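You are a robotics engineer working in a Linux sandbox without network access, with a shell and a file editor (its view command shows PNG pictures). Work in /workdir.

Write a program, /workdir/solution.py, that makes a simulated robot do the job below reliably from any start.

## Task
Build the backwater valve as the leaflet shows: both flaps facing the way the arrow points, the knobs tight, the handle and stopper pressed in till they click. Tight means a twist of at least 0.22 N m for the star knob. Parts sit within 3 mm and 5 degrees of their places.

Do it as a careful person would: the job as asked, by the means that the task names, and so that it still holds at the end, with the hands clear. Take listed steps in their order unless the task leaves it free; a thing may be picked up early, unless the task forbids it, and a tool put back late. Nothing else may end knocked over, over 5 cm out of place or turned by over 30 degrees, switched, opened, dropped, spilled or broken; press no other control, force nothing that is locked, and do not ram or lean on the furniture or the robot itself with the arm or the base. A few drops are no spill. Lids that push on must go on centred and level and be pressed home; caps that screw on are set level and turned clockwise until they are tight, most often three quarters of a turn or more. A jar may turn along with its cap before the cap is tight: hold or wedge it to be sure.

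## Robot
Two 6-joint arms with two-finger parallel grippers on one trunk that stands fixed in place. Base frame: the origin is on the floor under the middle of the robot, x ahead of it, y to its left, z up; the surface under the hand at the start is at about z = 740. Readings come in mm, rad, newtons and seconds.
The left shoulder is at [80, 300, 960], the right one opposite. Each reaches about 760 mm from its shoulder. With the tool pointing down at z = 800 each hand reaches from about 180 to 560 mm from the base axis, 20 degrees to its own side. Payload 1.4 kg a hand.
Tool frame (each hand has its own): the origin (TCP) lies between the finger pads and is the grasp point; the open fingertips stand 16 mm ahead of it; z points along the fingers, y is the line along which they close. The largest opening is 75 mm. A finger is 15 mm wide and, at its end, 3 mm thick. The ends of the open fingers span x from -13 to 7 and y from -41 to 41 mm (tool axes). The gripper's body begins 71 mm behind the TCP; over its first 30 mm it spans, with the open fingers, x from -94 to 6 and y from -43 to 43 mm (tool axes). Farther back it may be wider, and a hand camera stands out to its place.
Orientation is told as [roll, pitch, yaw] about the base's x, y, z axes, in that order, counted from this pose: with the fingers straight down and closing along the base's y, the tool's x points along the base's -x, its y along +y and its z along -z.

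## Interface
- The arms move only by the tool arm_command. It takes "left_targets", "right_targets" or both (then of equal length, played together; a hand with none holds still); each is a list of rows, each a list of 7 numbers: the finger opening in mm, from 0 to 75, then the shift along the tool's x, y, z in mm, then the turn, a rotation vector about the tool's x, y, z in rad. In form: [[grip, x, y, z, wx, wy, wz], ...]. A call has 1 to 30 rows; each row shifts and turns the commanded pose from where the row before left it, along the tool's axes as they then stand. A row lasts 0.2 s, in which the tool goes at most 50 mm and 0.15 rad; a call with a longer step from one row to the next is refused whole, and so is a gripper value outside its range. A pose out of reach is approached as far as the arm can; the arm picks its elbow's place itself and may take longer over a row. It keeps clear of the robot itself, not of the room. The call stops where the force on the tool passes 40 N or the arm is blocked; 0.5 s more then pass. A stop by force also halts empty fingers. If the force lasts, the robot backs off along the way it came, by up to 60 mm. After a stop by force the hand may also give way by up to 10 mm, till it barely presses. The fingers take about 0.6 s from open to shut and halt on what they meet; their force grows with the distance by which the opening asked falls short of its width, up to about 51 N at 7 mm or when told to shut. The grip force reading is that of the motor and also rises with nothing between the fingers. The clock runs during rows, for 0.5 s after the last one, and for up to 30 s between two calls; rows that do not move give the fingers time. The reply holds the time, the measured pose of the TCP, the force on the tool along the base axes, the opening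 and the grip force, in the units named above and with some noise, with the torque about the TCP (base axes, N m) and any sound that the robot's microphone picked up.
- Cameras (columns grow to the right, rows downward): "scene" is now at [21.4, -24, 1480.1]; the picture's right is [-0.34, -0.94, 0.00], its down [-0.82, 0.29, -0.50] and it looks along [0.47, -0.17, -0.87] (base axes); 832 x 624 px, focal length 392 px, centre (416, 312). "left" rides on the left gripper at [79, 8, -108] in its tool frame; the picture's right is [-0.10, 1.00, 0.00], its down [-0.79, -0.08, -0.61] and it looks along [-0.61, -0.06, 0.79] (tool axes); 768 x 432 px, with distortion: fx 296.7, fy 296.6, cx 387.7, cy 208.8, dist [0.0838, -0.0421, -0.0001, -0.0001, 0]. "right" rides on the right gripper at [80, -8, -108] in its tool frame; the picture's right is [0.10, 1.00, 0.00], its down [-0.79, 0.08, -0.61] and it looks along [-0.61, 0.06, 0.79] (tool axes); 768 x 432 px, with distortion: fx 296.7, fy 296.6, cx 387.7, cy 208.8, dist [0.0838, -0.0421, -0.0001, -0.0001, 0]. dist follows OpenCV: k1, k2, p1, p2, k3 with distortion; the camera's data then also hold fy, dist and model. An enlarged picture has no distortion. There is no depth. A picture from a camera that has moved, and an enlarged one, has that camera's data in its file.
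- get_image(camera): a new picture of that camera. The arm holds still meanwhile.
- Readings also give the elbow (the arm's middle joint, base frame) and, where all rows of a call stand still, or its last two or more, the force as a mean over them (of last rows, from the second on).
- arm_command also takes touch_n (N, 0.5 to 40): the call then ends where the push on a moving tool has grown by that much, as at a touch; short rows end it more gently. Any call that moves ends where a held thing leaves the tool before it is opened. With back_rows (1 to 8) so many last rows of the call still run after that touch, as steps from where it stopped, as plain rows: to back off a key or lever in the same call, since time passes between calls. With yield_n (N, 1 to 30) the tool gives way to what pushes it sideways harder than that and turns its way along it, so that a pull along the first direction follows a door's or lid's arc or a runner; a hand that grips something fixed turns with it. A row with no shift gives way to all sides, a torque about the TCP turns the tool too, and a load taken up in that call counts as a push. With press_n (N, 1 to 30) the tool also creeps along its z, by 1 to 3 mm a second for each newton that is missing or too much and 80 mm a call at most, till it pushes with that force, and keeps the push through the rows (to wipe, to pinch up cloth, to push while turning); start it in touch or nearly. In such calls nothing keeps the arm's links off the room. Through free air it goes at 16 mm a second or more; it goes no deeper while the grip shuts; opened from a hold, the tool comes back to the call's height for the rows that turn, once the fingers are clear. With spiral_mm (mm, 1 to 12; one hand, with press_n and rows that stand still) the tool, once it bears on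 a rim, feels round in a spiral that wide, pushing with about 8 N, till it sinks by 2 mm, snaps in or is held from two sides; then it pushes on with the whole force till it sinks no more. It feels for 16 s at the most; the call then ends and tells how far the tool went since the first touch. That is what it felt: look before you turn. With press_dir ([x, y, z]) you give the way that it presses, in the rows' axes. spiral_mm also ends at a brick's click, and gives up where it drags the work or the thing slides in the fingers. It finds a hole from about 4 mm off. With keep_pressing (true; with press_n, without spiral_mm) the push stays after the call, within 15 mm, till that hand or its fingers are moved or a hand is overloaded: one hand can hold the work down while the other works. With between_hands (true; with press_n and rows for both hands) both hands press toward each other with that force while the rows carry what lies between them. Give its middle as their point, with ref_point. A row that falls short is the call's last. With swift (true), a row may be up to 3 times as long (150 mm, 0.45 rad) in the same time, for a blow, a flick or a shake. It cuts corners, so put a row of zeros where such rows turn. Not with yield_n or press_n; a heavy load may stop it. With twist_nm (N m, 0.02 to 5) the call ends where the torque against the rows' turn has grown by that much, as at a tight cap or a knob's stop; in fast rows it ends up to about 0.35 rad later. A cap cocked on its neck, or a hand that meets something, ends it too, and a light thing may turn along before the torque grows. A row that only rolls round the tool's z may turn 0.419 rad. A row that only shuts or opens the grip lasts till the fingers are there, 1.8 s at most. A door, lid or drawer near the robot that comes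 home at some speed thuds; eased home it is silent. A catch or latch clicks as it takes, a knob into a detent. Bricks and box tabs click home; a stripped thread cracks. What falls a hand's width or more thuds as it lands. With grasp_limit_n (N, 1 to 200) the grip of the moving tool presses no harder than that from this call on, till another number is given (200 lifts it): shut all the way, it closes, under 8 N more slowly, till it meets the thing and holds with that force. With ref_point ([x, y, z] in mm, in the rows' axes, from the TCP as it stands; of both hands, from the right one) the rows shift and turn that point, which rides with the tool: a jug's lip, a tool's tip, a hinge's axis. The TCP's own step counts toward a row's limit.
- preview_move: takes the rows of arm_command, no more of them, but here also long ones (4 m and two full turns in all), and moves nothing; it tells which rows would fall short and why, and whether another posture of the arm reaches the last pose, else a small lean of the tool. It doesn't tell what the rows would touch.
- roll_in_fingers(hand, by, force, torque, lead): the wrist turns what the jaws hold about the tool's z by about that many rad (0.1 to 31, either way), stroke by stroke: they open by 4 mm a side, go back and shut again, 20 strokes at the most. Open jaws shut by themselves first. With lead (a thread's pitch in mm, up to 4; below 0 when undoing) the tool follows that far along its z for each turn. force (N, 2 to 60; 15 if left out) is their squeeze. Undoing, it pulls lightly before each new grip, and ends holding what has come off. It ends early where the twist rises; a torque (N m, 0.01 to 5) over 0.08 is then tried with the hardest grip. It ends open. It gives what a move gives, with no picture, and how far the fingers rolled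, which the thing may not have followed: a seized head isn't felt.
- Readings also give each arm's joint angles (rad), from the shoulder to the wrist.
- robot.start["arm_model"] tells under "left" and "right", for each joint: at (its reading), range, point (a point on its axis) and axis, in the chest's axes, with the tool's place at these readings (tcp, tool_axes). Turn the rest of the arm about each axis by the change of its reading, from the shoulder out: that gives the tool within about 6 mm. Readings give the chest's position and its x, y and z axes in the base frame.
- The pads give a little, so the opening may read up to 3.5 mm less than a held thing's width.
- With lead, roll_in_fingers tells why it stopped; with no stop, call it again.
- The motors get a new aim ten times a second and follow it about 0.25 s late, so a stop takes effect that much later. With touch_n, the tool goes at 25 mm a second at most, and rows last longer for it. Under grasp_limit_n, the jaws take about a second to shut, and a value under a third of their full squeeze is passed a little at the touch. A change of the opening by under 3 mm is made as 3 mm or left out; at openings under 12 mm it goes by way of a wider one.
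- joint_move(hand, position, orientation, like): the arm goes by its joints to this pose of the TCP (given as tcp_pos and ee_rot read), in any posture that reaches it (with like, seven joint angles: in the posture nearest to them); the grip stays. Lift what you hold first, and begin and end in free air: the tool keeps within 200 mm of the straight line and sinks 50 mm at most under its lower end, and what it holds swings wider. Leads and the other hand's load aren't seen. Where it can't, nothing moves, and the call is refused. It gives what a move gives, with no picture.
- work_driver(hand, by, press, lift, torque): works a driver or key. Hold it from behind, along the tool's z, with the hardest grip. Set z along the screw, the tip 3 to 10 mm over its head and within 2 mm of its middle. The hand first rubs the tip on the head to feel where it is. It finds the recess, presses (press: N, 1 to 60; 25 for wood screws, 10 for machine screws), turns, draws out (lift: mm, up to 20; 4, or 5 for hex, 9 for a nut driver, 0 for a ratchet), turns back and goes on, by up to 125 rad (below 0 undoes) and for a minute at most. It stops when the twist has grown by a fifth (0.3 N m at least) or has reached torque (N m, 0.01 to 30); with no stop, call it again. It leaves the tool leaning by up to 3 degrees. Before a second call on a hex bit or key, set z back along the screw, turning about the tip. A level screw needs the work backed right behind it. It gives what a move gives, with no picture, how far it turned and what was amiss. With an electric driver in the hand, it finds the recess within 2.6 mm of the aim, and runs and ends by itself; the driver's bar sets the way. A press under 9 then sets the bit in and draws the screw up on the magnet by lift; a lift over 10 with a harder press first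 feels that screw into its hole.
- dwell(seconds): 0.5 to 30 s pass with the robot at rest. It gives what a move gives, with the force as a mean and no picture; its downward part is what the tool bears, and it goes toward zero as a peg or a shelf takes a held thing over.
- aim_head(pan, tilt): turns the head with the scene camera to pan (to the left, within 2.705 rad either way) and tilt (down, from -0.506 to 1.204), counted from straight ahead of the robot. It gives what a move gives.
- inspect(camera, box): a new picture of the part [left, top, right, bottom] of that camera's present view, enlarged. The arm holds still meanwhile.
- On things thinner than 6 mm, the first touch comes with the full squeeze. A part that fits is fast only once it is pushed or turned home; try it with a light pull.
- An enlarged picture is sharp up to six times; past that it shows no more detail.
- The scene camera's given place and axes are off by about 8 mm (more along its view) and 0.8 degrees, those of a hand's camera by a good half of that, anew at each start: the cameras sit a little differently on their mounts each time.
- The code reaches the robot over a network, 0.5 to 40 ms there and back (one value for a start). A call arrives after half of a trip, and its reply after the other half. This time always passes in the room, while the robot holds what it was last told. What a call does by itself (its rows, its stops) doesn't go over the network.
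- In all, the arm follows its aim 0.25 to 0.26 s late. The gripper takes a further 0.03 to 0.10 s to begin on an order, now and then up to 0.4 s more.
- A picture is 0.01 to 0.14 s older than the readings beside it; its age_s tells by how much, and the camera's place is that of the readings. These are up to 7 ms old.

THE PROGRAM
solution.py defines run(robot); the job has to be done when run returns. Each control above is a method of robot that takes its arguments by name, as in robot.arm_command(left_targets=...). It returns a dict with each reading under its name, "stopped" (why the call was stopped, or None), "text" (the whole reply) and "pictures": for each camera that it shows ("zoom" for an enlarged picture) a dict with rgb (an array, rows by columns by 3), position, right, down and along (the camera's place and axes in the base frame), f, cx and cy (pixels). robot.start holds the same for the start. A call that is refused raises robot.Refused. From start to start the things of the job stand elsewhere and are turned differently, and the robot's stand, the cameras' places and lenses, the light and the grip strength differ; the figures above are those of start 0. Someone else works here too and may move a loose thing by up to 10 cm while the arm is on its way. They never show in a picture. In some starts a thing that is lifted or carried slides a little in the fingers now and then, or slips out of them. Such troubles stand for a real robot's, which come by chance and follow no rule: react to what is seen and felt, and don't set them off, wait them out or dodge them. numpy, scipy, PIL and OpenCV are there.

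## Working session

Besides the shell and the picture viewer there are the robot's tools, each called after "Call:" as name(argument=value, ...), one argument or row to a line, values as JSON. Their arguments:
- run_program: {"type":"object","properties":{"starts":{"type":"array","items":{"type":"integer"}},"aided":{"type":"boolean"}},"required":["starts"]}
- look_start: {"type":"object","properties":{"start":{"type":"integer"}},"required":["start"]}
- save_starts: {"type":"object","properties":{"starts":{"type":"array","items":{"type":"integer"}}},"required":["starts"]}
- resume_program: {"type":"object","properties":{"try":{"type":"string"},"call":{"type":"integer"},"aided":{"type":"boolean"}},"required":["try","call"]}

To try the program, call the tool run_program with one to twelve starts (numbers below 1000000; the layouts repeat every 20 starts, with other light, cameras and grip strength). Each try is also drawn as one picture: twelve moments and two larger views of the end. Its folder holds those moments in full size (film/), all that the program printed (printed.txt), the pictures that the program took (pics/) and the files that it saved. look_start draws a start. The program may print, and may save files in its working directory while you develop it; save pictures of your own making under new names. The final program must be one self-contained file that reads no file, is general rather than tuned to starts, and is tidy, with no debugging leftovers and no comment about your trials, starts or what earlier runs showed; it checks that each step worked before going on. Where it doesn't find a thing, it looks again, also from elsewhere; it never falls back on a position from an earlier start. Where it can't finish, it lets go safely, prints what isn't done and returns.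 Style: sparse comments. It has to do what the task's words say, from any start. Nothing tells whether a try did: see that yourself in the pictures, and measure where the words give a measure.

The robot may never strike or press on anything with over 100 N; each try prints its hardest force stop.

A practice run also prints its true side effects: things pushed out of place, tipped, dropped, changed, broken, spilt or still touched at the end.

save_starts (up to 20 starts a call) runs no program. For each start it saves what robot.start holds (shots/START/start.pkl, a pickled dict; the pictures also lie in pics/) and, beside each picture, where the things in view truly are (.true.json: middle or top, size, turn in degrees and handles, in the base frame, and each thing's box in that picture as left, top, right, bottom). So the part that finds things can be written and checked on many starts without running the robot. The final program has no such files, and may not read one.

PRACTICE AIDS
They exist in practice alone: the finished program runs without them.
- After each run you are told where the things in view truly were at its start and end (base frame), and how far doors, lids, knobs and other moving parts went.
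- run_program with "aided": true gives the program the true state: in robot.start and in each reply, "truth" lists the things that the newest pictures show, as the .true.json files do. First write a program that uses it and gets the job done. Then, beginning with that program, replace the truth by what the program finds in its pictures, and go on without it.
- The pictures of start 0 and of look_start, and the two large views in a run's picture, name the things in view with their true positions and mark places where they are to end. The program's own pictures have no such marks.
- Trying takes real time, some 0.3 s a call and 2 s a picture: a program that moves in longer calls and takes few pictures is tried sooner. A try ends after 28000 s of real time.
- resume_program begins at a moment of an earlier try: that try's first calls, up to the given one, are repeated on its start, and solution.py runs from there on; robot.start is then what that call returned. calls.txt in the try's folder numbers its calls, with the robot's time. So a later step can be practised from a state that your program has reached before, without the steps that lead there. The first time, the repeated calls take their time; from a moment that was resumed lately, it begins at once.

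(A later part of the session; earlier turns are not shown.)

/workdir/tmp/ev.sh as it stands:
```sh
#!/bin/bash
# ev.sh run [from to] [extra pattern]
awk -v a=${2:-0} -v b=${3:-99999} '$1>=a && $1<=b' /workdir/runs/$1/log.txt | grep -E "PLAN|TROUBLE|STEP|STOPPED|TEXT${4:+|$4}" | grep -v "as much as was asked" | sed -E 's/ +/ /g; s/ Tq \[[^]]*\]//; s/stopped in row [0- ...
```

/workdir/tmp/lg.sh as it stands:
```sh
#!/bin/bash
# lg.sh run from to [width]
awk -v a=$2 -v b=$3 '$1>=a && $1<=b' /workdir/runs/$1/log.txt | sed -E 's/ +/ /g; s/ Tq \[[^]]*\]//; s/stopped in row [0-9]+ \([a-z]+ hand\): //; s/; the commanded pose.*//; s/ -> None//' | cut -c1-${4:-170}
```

```bash
cd /workdir && W=200 tmp/ev.sh 034_start1 | awk '/STEP lid/,/STEP handle/' | uniq -f2 | head -16; cat src/way.py
```

```text
 328 770s === STEP lid
 329 770s PLAN lid 0.6: (take right w14([-3,11,18] 52)) put <0.0,0.0,3.0 y0 t0>
 345 791s PLAN lid 0.0: put <0.0,0.0,3.0 y0 t0>
 346 798s STOPPED the held thing left the tool
 346 798s TEXT the held thing left the tool
 346 798s TROUBLE in travel : the lid slipped out of the fingers
 346 798s TROUBLE in put : the lid slipped out of the fingers
 386 923s TROUBLE in locate : the lid was not found
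 407 989s NO PLAN lid <223.3,136.5,-114.3 y145 t179> pick 0 put 55
 407 989s TROUBLE in put : no way found to bring the lid to its place
 408 989s NO PLAN lid <223.3,136.5,-114.3 y145 t179> pick 0 put 55
 408 989s TROUBLE in put : no way found to bring the lid to its place
 409 989s NO PLAN lid <223.3,136.5,-114.3 y145 t179> pick 0 put 55
 409 989s TROUBLE in put : no way found to bring the lid to its place
 410 989s NO PLAN lid <223.3,136.5,-114.3 y145 t179> pick 0 put 55
 410 989s TROUBLE in put : no way found to bring the lid to its place


# ---------------------------------------------------------------- ways through the room

LEVERS = vec(600, 600, 450, 300, 230, 170)  # mm of way per rad of each joint
CARRY_ROOM = 29.0
EASY = vec(0.1, 0.1, 0.45, 0.12, 0.35, 0.12)  # how far a detour stays from the joints' ends


def length(a, b):
    return np.linalg.norm((b - a) * LEVERS, axis=-1)


def spread_out(points, count):
    """So many of the points, as far from each other as can be."""
    chosen, far = [], np.linalg.norm(points - points.mean(0), axis=1)
    for _ in range(count):
        chosen.append(points[far.argmax()])
        far = np.minimum(far, np.linalg.norm(points - chosen[-1], axis=1))
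    return np.array(chosen)


def carried(T, points):
    """Points in the axes of each of many poses."""
    return points @ np.swapaxes(T[..., :3, :3], -1, -2) + T[..., None, :3, 3]


class Field:
    """Rough distances from the bench and what stands on it, for many points at once."""

    CORNER, CELL, LAST = vec(-250, -950, TABLE), 10.0, np.array([129, 189, 49])

    def __init__(self, obstacles):
        empty = np.ones(self.LAST + 1, bool)
        empty[..., 0] = False
        for shape, T in obstacles:
            empty[self.cells(apply(T, shape.cloud))] = False
        self.distances = self.CELL * ndimage.distance_transform_edt(empty)

    def cells(self, P):
        return tuple(np.moveaxis(np.clip((P - self.CORNER) / self.CELL + 0.5, 0, self.LAST).astype(int), -1, 0))

    def __call__(self, P):
        return self.distances[self.cells(P)]


class Route:
    """Finds a way to the goal whose room grows by slope from both ends to want; a way is a list of legs, each a list of postures."""

    def __init__(self, arm, goal, want, slope):
        self.arm, self.start, self.goal, self.want, self.slope = arm, arm.q, goal, want, slope
        self.obstacles, self.rng = arm.cell.obstacles(arm), arm.cell.rng
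        self.load = apply(arm.grasp, arm.held.shape.cloud) if arm.held else None
        self.ends = [(q, self.room(q) - 1.5) for q in (self.start, goal)]
        self.low = np.minimum.reduce([arm.kin.low + EASY, self.start, goal])
        self.high = np.maximum.reduce([arm.kin.high - EASY, self.start, goal])

    def room(self, q):
        return self.arm.room(q, self.obstacles, None, self.load)

    def advance(self, a, b):
        """How far, as a share, the way from a to b is free."""
        done, good, total = 0.0, 0.0, length(a, b) + 1e-6
        while good < 1:
            q = a + (b - a) * min(1.0, done / total)
            spare = self.room(q) - min(self.want, *(room + self.slope * length(q, end) for end, room in self.ends))
            if spare < 0:
                break
            good, done = min(1.0, done / total), done + spare + 10
        return good

    def shortened(self, path):
        for _ in range(25):
            if len(path) > 2:
                i, j = sorted(self.rng.choice(len(path) - 1, 2, replace=False))
                a, b = (path[k] + (path[k + 1] - path[k]) * self.rng.choice([s, self.rng.random()]) for k, s in ((i, 0), (j, 1)))
                new = path[:i + 1] + [a, b] + path[j + 1:]
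                new = [q for q, after in zip(new, new[1:]) if length(q, after) > 1e-6] + [self.goal]
                if sum(map(length, new, new[1:])) + 60 * len(new) < sum(map(length, path, path[1:])) + 60 * len(path) and self.advance(a, b) == 1:
                    path = new
        return list(zip(path, path[1:]))

    def around(self):
        """Straight if that is free, else by two trees that grow towards each other."""
        if self.advance(self.start, self.goal) == 1:
            return [(self.start, self.goal)]
        trees = ([[self.start]], [[self.goal]])
        for k in range(800):
            tree, other = trees[k % 2], trees[1 - k % 2]
            branch = tree[int(self.rng.random() ** 0.7 * len(tree))]
            step = (self.rng.normal(size=6) + vec(0, -0.6, 0, 0, 0, 0)) * self.rng.uniform(0.08, 0.4)
            step = np.clip(branch[-1] + step, self.low, self.high) - branch[-1]
            share = self.advance(branch[-1], branch[-1] + step)
            if share > 0.3:
                tree.append(branch + [branch[-1] + step * share])
                meet = min(other, key=lambda b: length(b[-1], tree[-1][-1]))
                if self.advance(tree[-1][-1], meet[-1]) == 1:
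                    path = tree[-1] + meet[::-1]
                    return self.shortened(path[::-1] if k % 2 else path)

    def eased(self, q):
        """The posture, or one a little higher if that has more room."""
        higher = (self.arm.joints_for(shifted(self.arm.place(q), by * UP)) for by in (8, 16, 24, 32))
        return max([q] + [above for above, margin in higher if margin > 0.01], key=lambda q: min(self.room(q), CARRY_ROOM - 10))

    def low_and_level(self):
        """One smooth leg that keeps the load low, level and over the free bench, where a fall does the least harm."""
        arm, field, s = self.arm, Field(self.obstacles), np.linspace(0, 1, 32)
        first, last = self.eased(self.start), self.eased(self.goal)
        line, waves = first + np.outer(s, last - first), np.sin(math.pi * np.outer(s, range(1, 5))) / range(1, 5)
        points = np.r_[[self.load.mean(0)], spread_out(self.load, 30), spread_out(arm.shape().cloud, 44)]

        def cost(q, slope):
            wrist, T = arm.kin.forwards(q + arm.errors[:6])
            P, steps = carried(arm.footing(arm.errors) @ T, points), length(q[:, :-1], q[:, 1:])
            room, up = np.minimum(field(P).min(-1), field(wrist) - 45), T[..., 2, :3]
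            need = np.minimum(*(room[:, [k]] + slope * length(q, q[:, [k]]) for k in (0, -1)))
            tilt = np.minimum(*(np.linalg.norm(up - up[:, [k]], axis=-1) for k in (0, -1)))
            rate = 0.3 + arm.cell.hazard(P[:, :, 0]) + 4 * tilt ** 2
            return ((rate[:, 1:] + rate[:, :-1]) / 2 * steps + steps ** 2 / 60).sum(1) + \
                (np.maximum(np.minimum(need, CARRY_ROOM) - room, 0) ** 2).sum(1)

        def postures(x):
            return np.clip(line + waves @ (x.reshape(-1, 4, 6) / LEVERS), np.minimum(self.low, line), np.maximum(self.high, line))

        for size, slope in ((90.0, 0.25), (140.0, 0.45), (200.0, 0.7)):
            middle, spread = np.zeros(24), size ** 2 * np.eye(24)
            for _ in range(45):
                steps = self.rng.normal(size=(130, 24)) @ np.linalg.cholesky(spread).T
                best = steps[np.argsort(cost(postures(middle + steps), slope))[:16]]
                middle, spread = middle + best.mean(0), 0.8 * spread + 0.2 * best.T @ best / len(best)
            leg = postures(middle)[0]
            if all(self.advance(a, b) == 1 for a, b in zip(leg, leg[1:])):
                return [[self.start, *leg, self.goal]]
```

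```bash
cd /workdir && tmp/lg.sh 034_start15 400 502 190 | grep -v "review\|clear_off\|settle\|fingers\|set_by\|regard\|scan\|search\|locate\|R travel \[\|L travel \[" | tail -42
```

```text
 450 878s `put -> (right (<57.5,-0.1,43.0 y-180 t0> <57.5,-0.1,27.0 y-180 t0> <57.5,-0.0,-6.0 y-180 t0>)) cpu 6.1
 452 881s R glide <56.7,-36.6,94.5 y-88 t119> | at [ 55. -36.9 94.2] lag [ 1. 1.3 -0.3] open 67.3 F [ 0. -1. -2.] 
 452 881s press handle <57.5,-0.0,-8.0 y0 t0>
 452 881s pressing_pose handle [ 333.84 -476.56 939.64]
 452 881s `pressing_pose -> (right <57.6,-0.1,65.7 y-14 t165>) 
 456 896s R travel <57.6,-0.1,110.7 y-14 t165> | at [ 57.5 0.5 110.6] lag [ 0.5 -0.3 -0.1] open 0.0 F [-0. 0. -1.] 
 458 898s R glide <57.6,-0.1,76.7 y-14 t165> 40 | at [57.9 1.3 77.1] lag [ 0.8 -1.2 0.5] open 0.0 F [ 1. -2. 0.] 
 461 901s R glide <57.6,-0.1,65.7 y-14 t165> 20 touch_n=12 | at [57.4 -0.1 68.3] lag [0.2 0.1 2.6] open 0.0 F [-2. 1. 7.] 
 463 904s TEXT heard: snap
 464 905s R glide <57.6,-0.1,65.7 y-14 t165> 60 | at [57.4 0. 67.5] lag [0.2 0. 1.8] open 0.0 F [-1. 1. 4.] 
 465 906s R glide <57.6,-0.1,110.7 y-14 t165> 60 | at [ 58.6 0.1 111.3] lag [-0.6 -0.8 0.7] open 0.0 F [-2. 0. -1.] 
 466 911s examine handle <57.5,-0.0,-8.0 y0 t0> [1.5 1.5 6. 0.01 0.01 0.05]
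 467 911s ~ examine HANDLE sup 0.77 n 169 moved [-1. 1.8 2. 0. 0.1 5.4]
 470 918s ~ examine HANDLE sup 0.77 n 146 moved [-1.5 0.4 2.1 -0.1 0.2 5.1]
 473 931s ~ examine HANDLE sup 0.61 n 129 moved [-0.2 0.5 1.4 -0.1 -0.1 6.4]
 473 931s `examine -> False 
 473 931s recover
 475 932s hold_in_place handle ((0 (<57.2,-0.5,-6.5 y7 t0> <57.2,-0.5,-6.5 y0 t0>)))
 475 932s PLAN handle 0.0 cpu 0.0: (take right w56([0,1,41] 15)) put <57.2,-0.5,-6.5 y7 t0>
 475 932s grab handle right w56([0,1,41] 15)
 477 936s R travel <58.5,-11.1,108.0 y-83 t165> | at [ 57.6 -11.3 108.2] lag [0.4 0.7 0.2] open 68.3 F [-0. -0. -1.] 
 478 936s ~ spot HANDLE sup 0.83 n 133 moved [-1.3 1.3 0.1 1.7 1.9 -0.3]
 478 936s spot right handle (8 8 4 0.05 0.05 0.10) -> <57.4,-3.6,-6.5 y6 t2> 
 479 939s R glide <57.9,-7.2,73.4 y-84 t167> 60 touch_n=14 | at [59.3 -7.6 74.2] lag [-1.3 -0.7 0.8] open 68.3 F [0. 0. 1.] 
 481 940s ~ spot HANDLE sup 0.87 n 140 moved [-0.7 0.4 -0. 1. 2.1 -0.5]
 481 940s spot right handle (8 8 4 0.05 0.05 0.10) -> <58.1,-5.4,-6.4 y6 t5> 
 482 942s R glide <57.4,-3.8,48.6 y-84 t170> 25 touch_n=14 | at [57.2 -4.5 48.5] lag [-0.4 0.7 -0.1] open 68.3 F [-0. 1. -1.] 
 483 943s clasp right handle w56([0,1,41] 15) | at [57.3 -4.6 48. ] lag [-0.3 0.3 -0.6] open 55.1 F [-0. 0. 3.] 
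 483 943s `grab -> True 
 483 943s `hold_in_place -> (right (<57.2,-0.5,-6.5 y7 t0> <57.2,-0.5,-6.5 y0 t0>)) 
 485 945s R glide <57.5,-4.6,48.0 y-90 t170> 30 | at [58.6 -4.2 48.2] lag [-0.3 -1.2 0.3] open 55.1 F [-5. -1. 2.] 
 487 948s R glide <56.2,-4.5,97.3 y-89 t170> | at [55.5 -5.1 97. ] lag [ 0. 0.8 -0.3] open 65.1 F [-1. 0. -1.] 
 487 948s press handle <57.5,-0.0,-8.0 y0 t0>
 487 948s pressing_pose handle [ 333.84 -476.56 939.64]
 487 948s `pressing_pose -> (right <57.6,-0.1,65.7 y-14 t165>) 
 489 953s R travel <57.6,-0.1,110.7 y-14 t165> | at [ 58. 0.5 110.1] lag [ 0.1 -0.7 -0.6] open 0.0 F [-1. 1. 0.] 
 491 955s R glide <57.6,-0.1,76.7 y-14 t165> 40 | at [58.3 0.6 77.2] lag [-0. -1. 0.6] open 0.0 F [ 1. -1. 0.] 
 493 957s R glide <57.6,-0.1,65.7 y-14 t165> 20 touch_n=12 | at [57.6 0.1 67.6] lag [ 0.1 -0.1 1.9] open 0.0 F [ 1. -0. 9.] 
 499 966s STOPPED the force on the tool passed its limit at 41 N (the readings are from after the stop)
 500 967s R glide <57.6,-0.1,65.7 y-14 t165> 60 | at [57.5 -0.1 66.2] lag [0. 0.1 0.5] open 0.7 F [-0. 1. 17.] 
 501 969s R glide <57.6,-0.1,110.7 y-14 t165> 60 | at [ 57.9 -1.8 104.4] lag [-1.5 1. -6.1] open 0.0 F [-1. -0. -0.] 
 502 974s examine handle <57.5,-0.0,-8.0 y0 t0> [1.5 1.5 6. 0.01 0.01 0.05]
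```

```bash
cd /workdir && tmp/lg.sh 034_start15 745 795 190 | grep -v "review\|clear_off\|settle\|fingers\|scan\|search\|locate" | tail -36
```

```text
 778 1531s ~ set_by_valve shape sup 0.65 n 164 moved [-0.3 1.3 0. -0.1 -0. 0.1]
 779 1531s ~ set_by_valve shape sup 0.54 n 688 moved [-0. -0.1 -0.2 0. 0. 0. ]
 779 1531s ~ gauge STOPPER sup 0.76 n 108 moved [-3.4 0.3 0.7 -0. 0.7 -0.2]
 779 1531s `gauge <-62.7,0.0,25.5 y-0 t1> lead [[-62.7, 0.0, 25.5], [-62.8, 0.0, 37.5]] true [420.0, -388.0, 931.0] y-54.0 t0 
 780 1532s R glide <-62.1,-5.5,60.5 y-60 t134> 40 | at [-60.9 -5.3 60. ] lag [-0.7 -0.9 -0.5] open 24.8 F [0. 0. 0.] 
 781 1533s gauge right [[ 0. 0. 0.]
 782 1533s ~ regard STOPPER sup 0.70 n 137 moved [ 2.9 -0.7 -0.6 -0.1 -0.5 -0. ]
 782 1533s ~ regard STOPPER sup 0.71 n 136 moved [ 3.2 -0.7 -0.7 -0. -0.3 -0. ]
 782 1533s ~ set_by_valve shape sup 0.63 n 167 moved [ 0.1 0.8 0.2 -0. -0.2 0.1]
 783 1533s ~ set_by_valve shape sup 0.54 n 689 moved [-0.1 -0.1 -0.2 0. 0. 0. ]
 783 1533s ~ gauge STOPPER sup 0.76 n 106 moved [-3.2 0.4 0.7 -0. 0.6 -0.2]
 783 1533s `gauge <-64.4,-0.6,26.7 y0 t0> lead [[-64.4, -0.6, 26.7], [-64.4, -0.6, 38.7]] true [421.0, -387.0, 932.0] y-54.0 t0 
 784 1535s R glide <-62.1,-5.4,60.5 y-60 t134> 40 | at [-62. -5.2 60.1] lag [ 0.1 -0.2 -0.4] open 24.8 F [ 0. -0. 0.] 
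 784 1535s gauge right [[ 0. 0. 0.]
 785 1535s ~ regard STOPPER sup 0.70 n 136 moved [ 3.1 -0.7 -0.6 -0.1 -0.6 -0. ]
 785 1535s ~ regard STOPPER sup 0.69 n 136 moved [ 3.3 -0.8 -0.6 -0.1 -0.7 -0. ]
 785 1535s ~ set_by_valve shape sup 0.64 n 166 moved [ 0. -0.2 0. 0. -0. -0.1]
 786 1535s ~ set_by_valve shape sup 0.61 n 688 moved [-0. -0.1 -0.1 -0. 0. -0. ]
 786 1535s ~ gauge STOPPER sup 0.77 n 106 moved [-3.1 0.5 0.8 0.2 0.5 -0.1]
 786 1535s `gauge <-64.8,-0.8,26.8 y0 t0> lead [[-64.8, -0.8, 26.8], [-64.7, -0.7, 38.8]] true [421.0, -387.0, 932.0] y-54.0 t0 
 786 1535s lower right <-64.5,-0.7,13.5 y0 t0> 4.60
 787 1536s R glide <-61.9,-5.6,54.3 y-60 t134> 20 touch_n=14 | at [-61.6 -5.5 55.7] lag [-0.1 -0.2 1.4] open 24.8 F [0. 0. 0.] 
 788 1538s STOPPED the force on the tool changed by as much as was asked
 788 1538s R glide <-61.9,-5.6,47.0 y-60 t134> 20 touch_n=14 -> the force on the tool changed by as much as was asked; the | at [-60.9 -5.1 53.8] lag [-0.3 -1. -0. ] open 24.8 F [-1. 1. -0.]
 788 1538s work_in right <-64.5,-0.7,13.5 y0 t0> 2.50
 789 1538s STOPPED the force on the tool passed its limit at 120 N (the readings are from after the stop)
 790 1539s R glide <-61.9,-5.6,47.0 y-60 t134> 20 touch_n=14 | at [-62. -7.5 46.1] lag [-1.3 1.4 -0.8] open 35.5 F [ 0. -1. -3.] 
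 790 1539s `lower -> True 
 790 1539s gauge right [[ 0. 0. 0.]
 791 1539s ~ regard STOPPER sup 0.39 n 140 moved [ 1.9 -0.2 -0.9 1. 3.2 -0. ]
 791 1539s ~ regard STOPPER sup 0.41 n 131 moved [ 6.2 -1.2 -2.4 1.1 3.2 -0.1]
 791 1539s recover
 793 1548s L travel [ 1.2 -0.3 1.7 1.2 0. 0. ] | at [-530.5 -843.1 195.8] lag [0.7 1. 0.7] open 34.9 F [ 0. -1. 0.] 
 794 1550s R glide <-62.0,-7.5,71.0 y-60 t134> 40 | at [-62.9 -7.3 69.9] lag [ 0.8 0.5 -1.2] open 35.4 F [ 0. 0. -5.] 
 795 1551s R glide <-62.9,-7.3,94.9 y-60 t134> 40 | at [-63.3 -8.4 93.5] lag [-0.5 1. -1.4] open 35.4 F [-0. 0. -4.] 
 795 1551s set_down right
```

View /workdir/runs/034_start15/film.png

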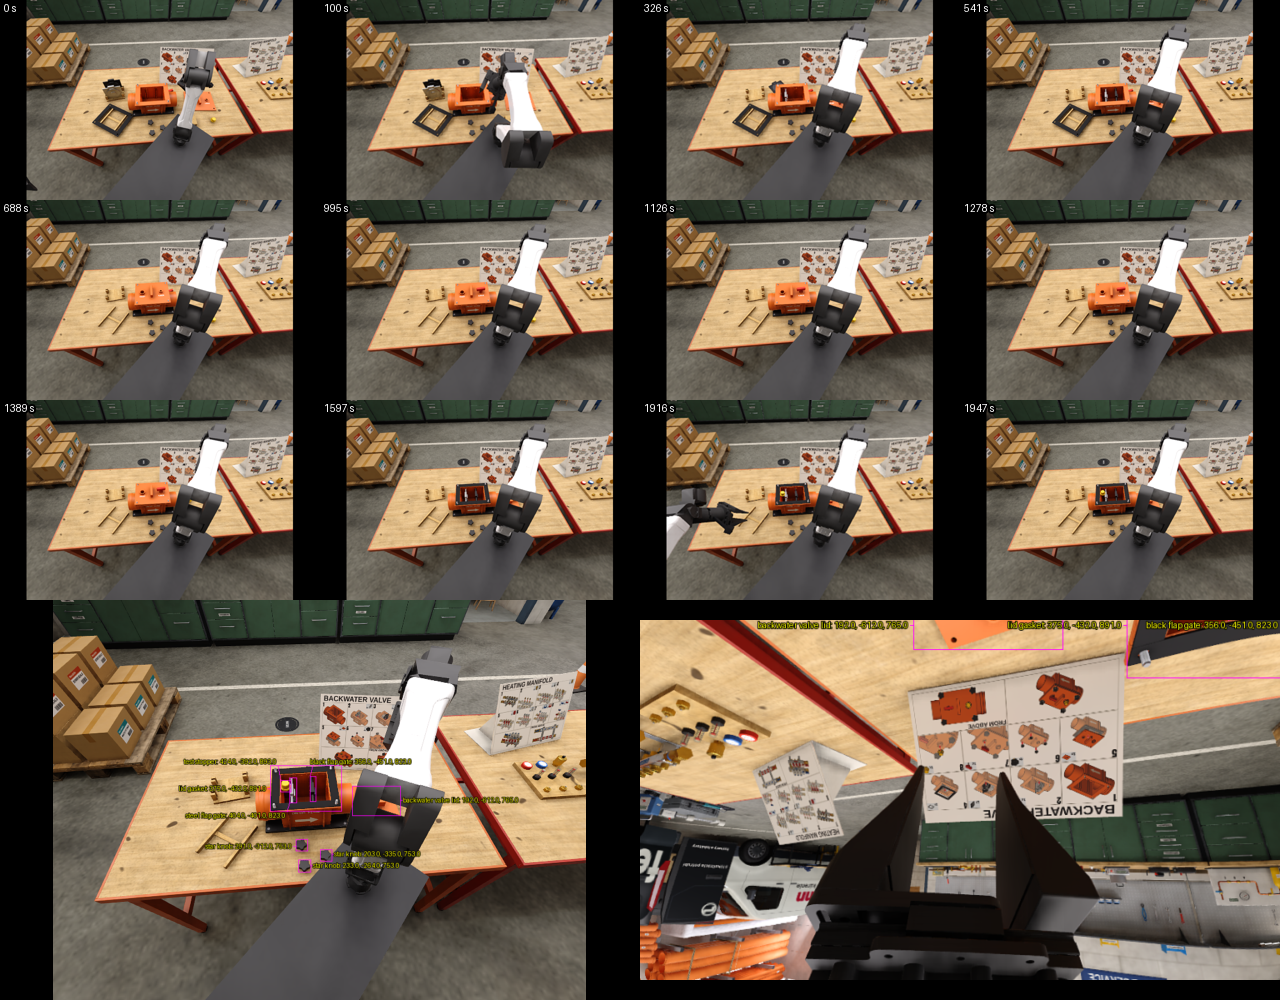

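```bash
cd /workdir && ls && wc -l src/*.py && cat build.sh b.sh && cat tmp/ed.py
```

```text
__pycache__
b.sh
build.sh
dv.py
mont.py
pics
runs
shots
solution.py
src
src_029
src_032
src_ctx3
src_ctx8
start0
tmp
   415 src/act.py
   337 src/arm.py
   169 src/dev.py
    53 src/dev0.py
   195 src/geo.py
    58 src/hand.py
   391 src/job.py
   149 src/parts.py
   330 src/plan.py
   376 src/sur.py
   471 src/vis.py
   134 src/way.py
   130 src/wayd.py
  3208 total
#!/bin/bash
# build.sh "mods" [extra file]
cd /workdir; : > solution.py
for m in $1; do cat src/$m.py >> solution.py; done
[ -n "$2" ] && cat $2 >> solution.py
python3 -m py_compile solution.py && wc -l solution.py
#!/bin/bash
# dev build; optional extra file
/workdir/build.sh "geo vis parts hand way arm sur plan act job dev" $1
class Ed:
    def __init__(s,name): s.p=f'/workdir/src/{name}.py';s.s=open(s.p).read()
    def __call__(s,a,b):
        assert s.s.count(a)==1,(s.p,s.s.count(a),a)
        s.s=s.s.replace(a,b);open(s.p,'w').write(s.s);return s
    def between(s,a,b,new):
        i=s.s.index(a);j=s.s.index(b,i+1);s.s=s.s[:i]+new+s.s[j:];open(s.p,'w').write(s.s);return s
```

```bash
cd /workdir && cat src/job.py
```

```text
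# ---------------------------------------------------------------- the job

HOLES = np.array([(x, y, 0) for x, y in STUDS])
SHAFT, GATE_FOOT = np.array([(0, 0, 0), (0, 0, 12.0)]), np.array([(0, -62, 0), (0, 62, 0), (0, 0, 40.0)])
LID_LEVEL, KNOB_LEVEL, THREAD_START, PITCH = 3.0, 11.0, 18.0, 1.25
SQUARE = rad(3.3)
SNUG, TIGHT = 0.25, 0.36
STROKES = ((0.0, FIFTH), (0.7, FIFTH / 2))
# How a part may lie off its seat: along x, y and z (mm), and about them (rad).
GATE_PLAY, COVER_PLAY = vec(0.7, 0.7, 6, 0.02, 0.02, 0.01), vec(1.5, 1.5, 6, 0.02, 0.02, 0.01)
HANDLE_PLAY, ROUND_PLAY = vec(1.5, 1.5, 6, 0.007, 0.007, 0.05), vec(1.5, 1.5, 6, 0.007, 0.007, 0.3)
SLIDES_AT = rad(15)
PUSHES = (4, 10, 16, 22, 28, 34, 42)


def strokes(P, turn):
    return [P @ pose(R=rz(-a)) for a in np.linspace(0, turn, 9)]


def leaned(T, by, axis):
    """A tool pose on a knob with its foot at axis, leaning so much more."""
    return turned(T, rot(-by * T[:3, 1]), axis + 19 * UP)


class Job(Hands):
    def __init__(self, robot):
        super().__init__(robot)
        self.done, self.clicked = [], set()

    def at(self, x, y, z, turn=0.0):
        return self.body.T @ pose((x, y, z), rz(turn))

    def loose(self):
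        return [name for name in SORTS if name in self.things and name not in self.done and not self.holder(self.things[name])]

    def near(self, thing, seat, high, wide=3.5):
        """Whether a thing that no hand holds is at its seat, or up to so far over it."""
        off = thing.T[:3, 3] - seat[:3, 3]
        return not self.holder(thing) and math.hypot(*off[:2]) < wide and -4 < off[2] < high and tilt_of(thing.T) < 0.15

    def valve_views(self, points):
        """Close views of these points on the valve: from the head, then from the hands."""
        yield self.head.look(points, 25)
        for arm in sorted(self.arms, key=lambda arm: math.dist(arm.kin.base, points[0])):
            for q in [] if arm.held else self.near_views(arm, points.mean(0), 200, 0.6, self.obstacles(arm), 55, 2)[:1]:
                arm.travel(q, 50)
                view = arm.look(np.r_[points, self.at(0, 0, 0)[None, :3, 3]], 70)
                self.set_by_valve(arm, view, points.mean(0))
                arm.retire()
                yield view

    def examine(self, name, seat, play):
        """Looks for a part on or near its seat, and tells whether it sits right."""
        sort, is_round = SORTS[name], play is ROUND_PLAY
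        corners, thing = np.concatenate(sort.shape.corners), self.things.pop(name, None) or Thing(name, sort.shape, seat)
        for view in (view.without(name) for view in self.valve_views(apply(seat, corners))):
            fit = find_edges(sort.shape, seat, [view], play, keep=5, spacing=3)
            if fit.support > 0.5 and coloured(sort, fit.T, view, 0.4):
                thing.T, self.things[name] = fit.T, thing
                right = pose(seat[:3, 3], rz(yaw_of(fit.T if is_round else seat)))
                off = thing.corners() - apply(right, corners)
                level = -5 < off[:, 2].min() and off[:, 2].max() < 2.6
                if level and np.linalg.norm(off[:, :2], axis=1).max() < 3 and gap(fit.T, right)[1] < SQUARE:
                    if not is_round:
                        thing.T = fit_edges(sort.shape, fit.T, [view], play * (1, 1, 0.02, 0.05, 0.05, 1), 3, prior=right, spacing=3).T
                    return True
        return False

    def locate(self, name, seat=None, play=None):
        """Brings what is known of the bench up to date, and returns the part."""
        self.park()
        self.forget_views()
        if name not in self.things and seat is not None:
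            self.examine(name, seat, play)
        self.scan(self.head, [other for other in self.loose() if self.things[other].T[2, 3] < TABLE + 80])
        self.search(NEEDED)
        if name not in self.things:
            raise Trouble(f"the {name} was not found")
        return self.things[name]

    def check(self, name, seat, play):
        if not self.examine(name, seat, play):
            raise Trouble(f"the {name} does not sit in its place")

    def model_valve(self):
        self.valve = Shape()
        for thing in map(self.things.get, self.built):
            self.valve.add(thing.shape, inv(self.body.T) @ thing.T)

    # ---- parts that no hand can get at

    def within_reach(self, thing, shift=0.0, most=3.5):
        """Whether the thing, shifted so, can be taken when the lid is on."""
        return self.cost_to_take(thing, shift, self.obstacles(without=[thing]) + [(LID, self.at(0, 0, LID_LEVEL))]) < most

    def free_along(self, points, way, obstacles, room):
        moved = np.concatenate([points + share * way for share in np.linspace(0, 1, int(np.linalg.norm(way) / 15) + 2)])
        return all(shape.clearance(apply(inv(T), moved), within=room + 1) > room for shape, T in obstacles)

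    def pushes(self, thing):
        """Straight shifts over the free bench towards where the thing can well be taken, each with how far off it still ends."""
        obstacles, points, found = self.obstacles(without=[thing]), thing.corners(), []
        grid = vec(*itertools.product(range(-260, 261, 20), range(-260, 261, 20), [0]))
        grid = grid[(np.linalg.norm(grid, axis=1) < 262) & (self.margin(thing.middle() + grid) > 80)]
        good = [shift for shift in grid if self.free_along(points + shift, 0 * shift, obstacles, 10) and self.within_reach(thing, shift, 1.0)]

        def off(shift):
            """A way back towards the robot counts threefold, as it is the hard one."""
            ways = np.array(good) - shift
            return np.sort(np.linalg.norm(ways, axis=1) - 2 * np.minimum(ways @ unit(thing.middle() * (1, 1, 0)), 0))[:7].mean()

        for way in (rz(a)[:, 0] for a in angles(0, 350, 10) if good):
            free = [far for far in range(40, 261, 20) if self.free_along(points, (far + 10) * way, obstacles, 12)]
            best = min(free, key=lambda far: off(far * way), default=0)
            found += [(off(far * way), far * way) for far in (best, 0.6 * best) if off(far * way) < off(0 * way) - 20]
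        return sorted(found, key=lambda push: push[0])[:14]

    def sweeps(self, thing, gasket):
        """Goals that take the gasket, upright, down behind the thing, along and up again; past the fifth, poses only ask for room."""
        obstacles, foot = self.obstacles(without=[thing, gasket]), thing.middle() * (1, 1, 0) + (TABLE + 6) * UP
        for (off, push), slant in itertools.product(self.pushes(thing), angles(-35, 35, 5)):
            drift = slant - np.clip(slant, -SLIDES_AT, SLIDES_AT)
            way, facing, lift = rz(-drift) @ unit(push), rz(math.atan2(push[1], push[0]) + slant - drift), 50 * UP
            end = way * (55 + (push @ facing[:, 0] - 20) / math.cos(slant))
            for rise, aside in itertools.product(angles(60, 110, 10), range(-70, 71, 10)):
                edge = pose(foot - 55 * way, facing @ ry(-rise)) @ pose((110, aside, 0))
                points, back = apply(edge, GASKET.cloud), end - 20 * way
                wide = max(abs(apply(inv(edge), P)[1]) for P in (foot - 25 * way, foot + push - end))
                legs = [(points, end, obstacles), (points, lift, obstacles + [(thing.shape, thing.T)]), (points + back, lift, obstacles)]
                if wide < 68 and all(self.free_along(*leg, 7) for leg in legs):
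                    for P in (edge @ pose(R=rx(flip)) @ pose(-1.5 * UP) for flip in (0, math.pi)):
                        shifts = [lift, 0, end, back, back + lift, *(np.linspace(0 * end, end, 9) - 5 * UP)]
                        yield off / 15 + (slant / rad(25)) ** 2 + (wide / 70) ** 2, [shifted(P, shift) for shift in shifts]

    def fetch(self, name):
        """Pushes a part to where a hand can take it, with the gasket, which has the length for that; tells whether there was a way."""
        thing, gasket = self.things[name], self.locate("gasket")
        goals = list(self.sweeps(thing, gasket))
        if not goals:
            return False
        arm, poses = self.bring(gasket, goals)
        self.other(arm).retire()
        arm.travel(poses[0] @ inv(arm.grasp))
        view = arm.look()
        self.regard(arm, view)
        self.set_by_valve(arm, view, apply(arm.place(), TIPS))
        self.things.pop(name, None)
        for P in poses[:5]:
            if arm.glide(P @ inv(arm.grasp), 35):
                raise Trouble(f"the {arm.name} arm was stopped behind the {name}")
        self.regard(arm)
        self.locate(name)
        return True

    def fetch_all(self):
        for name in (*KNOBS, "handle", "stopper"):
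            for _ in range(5):
                try:
                    if name not in self.things or self.within_reach(self.things[name]) or not self.fetch(name):
                        break
                except Trouble as why:
                    print(f"{why}; trying again")
                    self.recover()
                    self.locate("gasket")

    # ---- parts that are set in

    def set_in(self, name, seat, goals, lead, short, play):
        thing = self.locate(name, seat, play)
        if not self.near(thing, seat, 2.5):
            arm, poses = self.put(thing, goals, lead, short)
            seat = shifted(poses[-1], (seat[2, 3] - poses[-1][2, 3]) * UP)
            self.unhand(arm)
            self.leave(arm)
        self.check(name, seat, play)

    def fit_gate(self, name, x):
        goals = [((end - FLOOR) / 40, [self.at(x, 0, z) for z in (22, 8, end)]) for end in np.arange(FLOOR, -85, 10.5)]
        self.set_in(name, self.at(x, 0, FLOOR), goals, GATE_FOOT, 25, GATE_PLAY)

    def fit_cover(self, name, level, release, turns):
        if name == "gasket":
            self.fetch_all()
        goals = [(0, [self.at(0, 0, z, a) for z in (42, STUD_TOP + 5, release)]) for a in turns]
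        self.set_in(name, self.at(0, 0, level), goals, HOLES, 4, COVER_PLAY)
        self.built.append(name)
        self.model_valve()

    # ---- knobs

    def hold_in_place(self, thing, goals):
        """Grips a part on the valve so that the hand can take it through a goal's poses; returns the arm and those."""
        for _ in range(3):
            (_, arm, grip), (_, poses) = Planner(self, thing, goals).solve(direct=True)
            if self.grab(thing, arm, grip):
                return arm, poses
        raise Trouble(f"no hold on the {thing.name}")

    def start_thread(self, arm, first, axis):
        """Turns the held knob a little under a light push, and pulls lightly to feel that the thread has it; returns the turn."""
        arm.send([arm.aim_for(turned(first, rz(-a), axis), -RUB * UP, axis) for a in np.linspace(0, 0.4, 6)], twist_nm=SNUG)
        turn = -rotvec(arm.place() @ inv(first))[2]
        T = turned(first, rz(-turn), axis)
        for by in (9, 15):
            arm.glide(shifted(T, by * UP), 30)
            if (arm.place() - T)[2, 3] < 0.62 * by:
                arm.glide(T, 30)
                arm.held = None
                return turn
        raise Trouble(f"the {arm.held.name} has not caught the thread")

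    def fit_strokes(self, arm, T, axis, stroke):
        """How far behind this pose the strokes best begin, and with what change of lean, for reach and for room."""
        obstacles, opening = self.obstacles(arm), arm.hold.width + kind_of(KNOB).spare

        def cost(back, lean):
            margin = min(arm.joints_for(turned(leaned(T, lean, axis), rz(back - a), axis))[1] for a in (0, stroke))
            poses = [turned(leaned(T, lean + 0.035, axis), rz(back - a), axis) for a in np.linspace(0, stroke, 9)]
            room = min(arm.room_at(P, obstacles, opening) for P in poses)
            return max(0.25 - margin, 0) + 0.03 * np.clip(4 - room, 0, 10) + 0.1 * abs(back) + 0.2 * abs(lean)

        return min(itertools.product(np.arange(-0.3, min(stroke - 0.42, 0.4), 0.06), (0, -0.05, -0.1, -0.15)), key=lambda x: cost(*x))

    def screw(self, arm, stud, height, stroke):
        """Turns the held knob down stroke by stroke until it is tight, and opens the hand."""
        knob, width, across = arm.held, arm.hold.width, inv(arm.grasp)[:3, 1]
        T = self.at(*stud, height, yaw_of(inv(self.body.T) @ knob.T)) @ inv(arm.grasp)
        askew = (math.atan2(across[1], across[0]) + 0.1) % (FIFTH / 2) - 0.1
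        axis, sunk, firm = self.at(*stud, height)[:3, 3], 0.0, 0
        back, lean = self.fit_strokes(arm, shifted(T, (KNOB_LEVEL - height) * UP), self.at(*stud, KNOB_LEVEL)[:3, 3], stroke)
        first, done = turned(T, rz(back), axis), back + self.start_thread(arm, T, axis)

        def arc(start, end, step):
            T = shifted(first, -min(sunk, height - KNOB_LEVEL) * UP)
            return [turned(T, rz(-a), axis) for a in np.linspace(start, end, int(abs(end - start) / step) + 2)[1:]]

        for _ in range(round(20 * math.pi / stroke)):
            aims = [arm.aim_for(T) for T in arc(done, stroke, 0.05 if firm else 0.14)]
            stop = arm.send(aims + aims[-1:], twist_nm=TIGHT if firm else SNUG)
            reached = -rotvec(arm.place() @ inv(first))[2]
            sunk += PITCH * (reached - done) / (2 * math.pi)
            knob.T = self.at(*stud, max(height - sunk, KNOB_LEVEL), yaw_of(inv(self.body.T) @ arm.place() @ arm.grasp))
            if stop and "torque" not in stop:
                raise Trouble(f"the {arm.name} arm was stopped at the {knob.name}: {stop}")
            arm.fingers(width + kind_of(KNOB).spare)
            if stop and firm:
                if height == THREAD_START and sunk < height - KNOB_LEVEL - 0.6:
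                    raise Trouble(f"the {knob.name} sticks before it is down")
                if arm.send([arm.aim_for(T) for T in arc(reached, min(reached + 0.2, stroke + 0.08), 0.05)], twist_nm=TIGHT):
                    raise Trouble(f"the {arm.name} hand itself is blocked at the {knob.name}")
                return
            done, firm = (reached, 2) if stop else (askew, max(firm - 1, 0))
            if not stop:
                first = leaned(first, lean, axis)
                poses = arc(stroke, done, 0.14)
                arm.send([arm.aim_for(T) for T in poses + poses[-1:]])
                arm.settle(poses[-1], 2.0, tries=1)
                arm.grasp, askew, lean = inv(poses[-1]) @ knob.T, 0.0, 0.0
            arm.fingers(0)
            if abs(arm.opening - width) > 4:
                del self.things[knob.name]
                raise Trouble(f"the {knob.name} is no longer on its stud")
        raise Trouble(f"the {knob.name} does not get tight")

    def fit_knob(self, name, stud):
        seat = self.at(*stud, KNOB_LEVEL)
        knob = self.locate(name, shifted(seat, 4 * UP), ROUND_PLAY)
        if self.near(knob, seat, 9, 6):
            arm, poses = self.hold_in_place(knob, [(cost, strokes(knob.T, stroke)) for cost, stroke in STROKES])
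            height = min(knob.T[2, 3] - FLANGE, THREAD_START)
        else:
            goals = [(cost, [self.at(*stud, z, a) for z in (40, STUD_TOP + 4, THREAD_START)] + strokes(self.at(*stud, KNOB_LEVEL, a), stroke))
                     for a in angles(0, 348, 12) for cost, stroke in STROKES]
            (arm, poses), height = self.put(knob, goals, SHAFT, 6), THREAD_START
            self.work_in(arm, poses[2], RUB)
        self.screw(arm, stud, height, gap(poses[-9], poses[-1])[1])
        self.leave(arm)
        self.check(name, pose(seat[:3, 3], knob.T[:3, :3]), ROUND_PLAY)

    # ---- parts that click in

    def heard_click(self):
        return any(sound in self.heard for sound in ("click", "snap"))

    def press(self, thing, seat):
        """Pushes the part down with shut fingers, harder each time, until it clicks."""
        top = apply(seat, thing.shape.bounds[1] * UP)
        arm, T = self.pressing_pose(thing, top)
        high = max((thing.T - seat)[2, 3], 5) + 6
        self.other(arm).retire()
        arm.fingers(0)
        arm.travel(shifted(T, max(high + 12, 45) * UP))
        self.set_by_valve(arm, arm.look(thing.corners(), 90), top)
        arm.glide(shifted(T, high * UP), 40)
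        arm.settle(shifted(T, high * UP), 1.0)
        arm.glide(T, 20, touch_n=12)
        for force in PUSHES:
            aim = arm.aim_for(T, -force * UP, top)
            if self.heard_click() or arm.send([blend(arm.aim, aim, share) for share in (0.25, 0.5, 0.75, 1, 1)]):
                break
        arm.glide(T, 60)
        arm.glide(shifted(T, 45 * UP), 60)
        arm.retire()

    def fit_plug(self, name, x, depth, turns, play):
        boss = self.things["lid"].T @ pose((x, 0, BOSS_TOP))
        seat = shifted(boss, -depth * UP)
        thing, self.heard = self.locate(name, seat, play), ""
        if not self.near(thing, seat, depth - 3, 6):
            self.clicked.discard(name)
            goals = [(0, [boss @ pose((0, 0, z), rz(a)) for z in (20, 4, 2 - depth)]) for a in turns]
            arm, _ = self.put(thing, goals, SHAFT, 0.4 * depth)
            self.unhand(arm)
            self.draw_back(arm)
        elif play is HANDLE_PLAY and abs(wrap(yaw_of(thing.T) - yaw_of(seat), math.pi)) > 0.7 * SQUARE:
            right = turned(thing.T, rz(wrap(yaw_of(seat) - yaw_of(thing.T), math.pi)), thing.T[:3, 3])
            arm, _ = self.hold_in_place(thing, [(0, [thing.T, right])])
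            self.regard(arm)
            arm.glide(turned(arm.place(), rz(yaw_of(right) - yaw_of(thing.T)), thing.T[:3, 3]), 30)
            self.unhand(arm)
            self.draw_back(arm)
        if not self.heard_click() and not (name in self.clicked and self.near(thing, seat, 2.5, 6)):
            self.press(thing, seat)
        if self.heard_click():
            self.clicked.add(name)
        self.park()
        self.check(name, seat, play)
        if name not in self.clicked:
            raise Trouble(f"the {name} did not click")

    # ---- the whole

    def steps(self):
        yield from ((name, self.fit_gate, x) for name, x in zip(GATES, SLOTS))
        yield "gasket", self.fit_cover, 0.0, 9.5, (0, math.pi)
        yield "lid", self.fit_cover, LID_LEVEL, LID_LEVEL, (0,)
        yield from ((name, self.fit_knob, stud) for name, stud in zip(KNOBS, STUDS))
        yield "handle", self.fit_plug, LOCK, 31.0, (0, math.pi), HANDLE_PLAY
        yield "stopper", self.fit_plug, TEST, 11.5, angles(0, 345, 15), ROUND_PLAY

    def recover(self):
        for arm in sorted(self.arms, key=lambda arm: bool(arm.held)) * 2:
            with contextlib.suppress(Trouble):
                self.clear_off(arm)

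    def persist(self, step, *arguments, tries=12):
        for left in reversed(range(tries)):
            try:
                return step(*arguments)
            except Trouble as why:
                if not left:
                    raise
                print(f"{why}; trying again")
                self.recover()

    def number_knobs(self):
        """The knob farthest behind the body goes on first, while no other is in the arm's way."""
        for name, knob in zip(KNOBS, sorted(map(self.things.get, KNOBS), key=lambda knob: -(inv(self.body.T) @ knob.T)[1, 3])):
            knob.name, self.things[name] = name, knob

    def build(self):
        self.persist(self.survey, tries=4)
        self.number_knobs()
        for name, step, *arguments in self.steps():
            self.before = self.head.look()
            self.persist(step, name, *arguments)
            self.done.append(name)

    def give_up(self):
        """Puts back what a hand holds, or failing that sets it down, and parks the arms."""
        self.recover()
        for thing in [arm.held for arm in self.arms if arm.held]:
            with contextlib.suppress(Trouble):
                self.lay(self.bring(thing, [(0, [shifted(thing.home, kind_of(thing.shape).lift * UP), thing.home])])[0], thing.home)
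        for arm in self.arms:
            if arm.held:
                with contextlib.suppress(Trouble):
                    self.set_down(arm)
        self.recover()


def run(robot):
    job = Job(robot)
    try:
        job.build()
        print("The valve is built.")
    except Trouble as why:
        print(f"Stopped: {why}. Not done: {', '.join(name for name, *_ in job.steps() if name not in job.done)}.")
        job.give_up()
```

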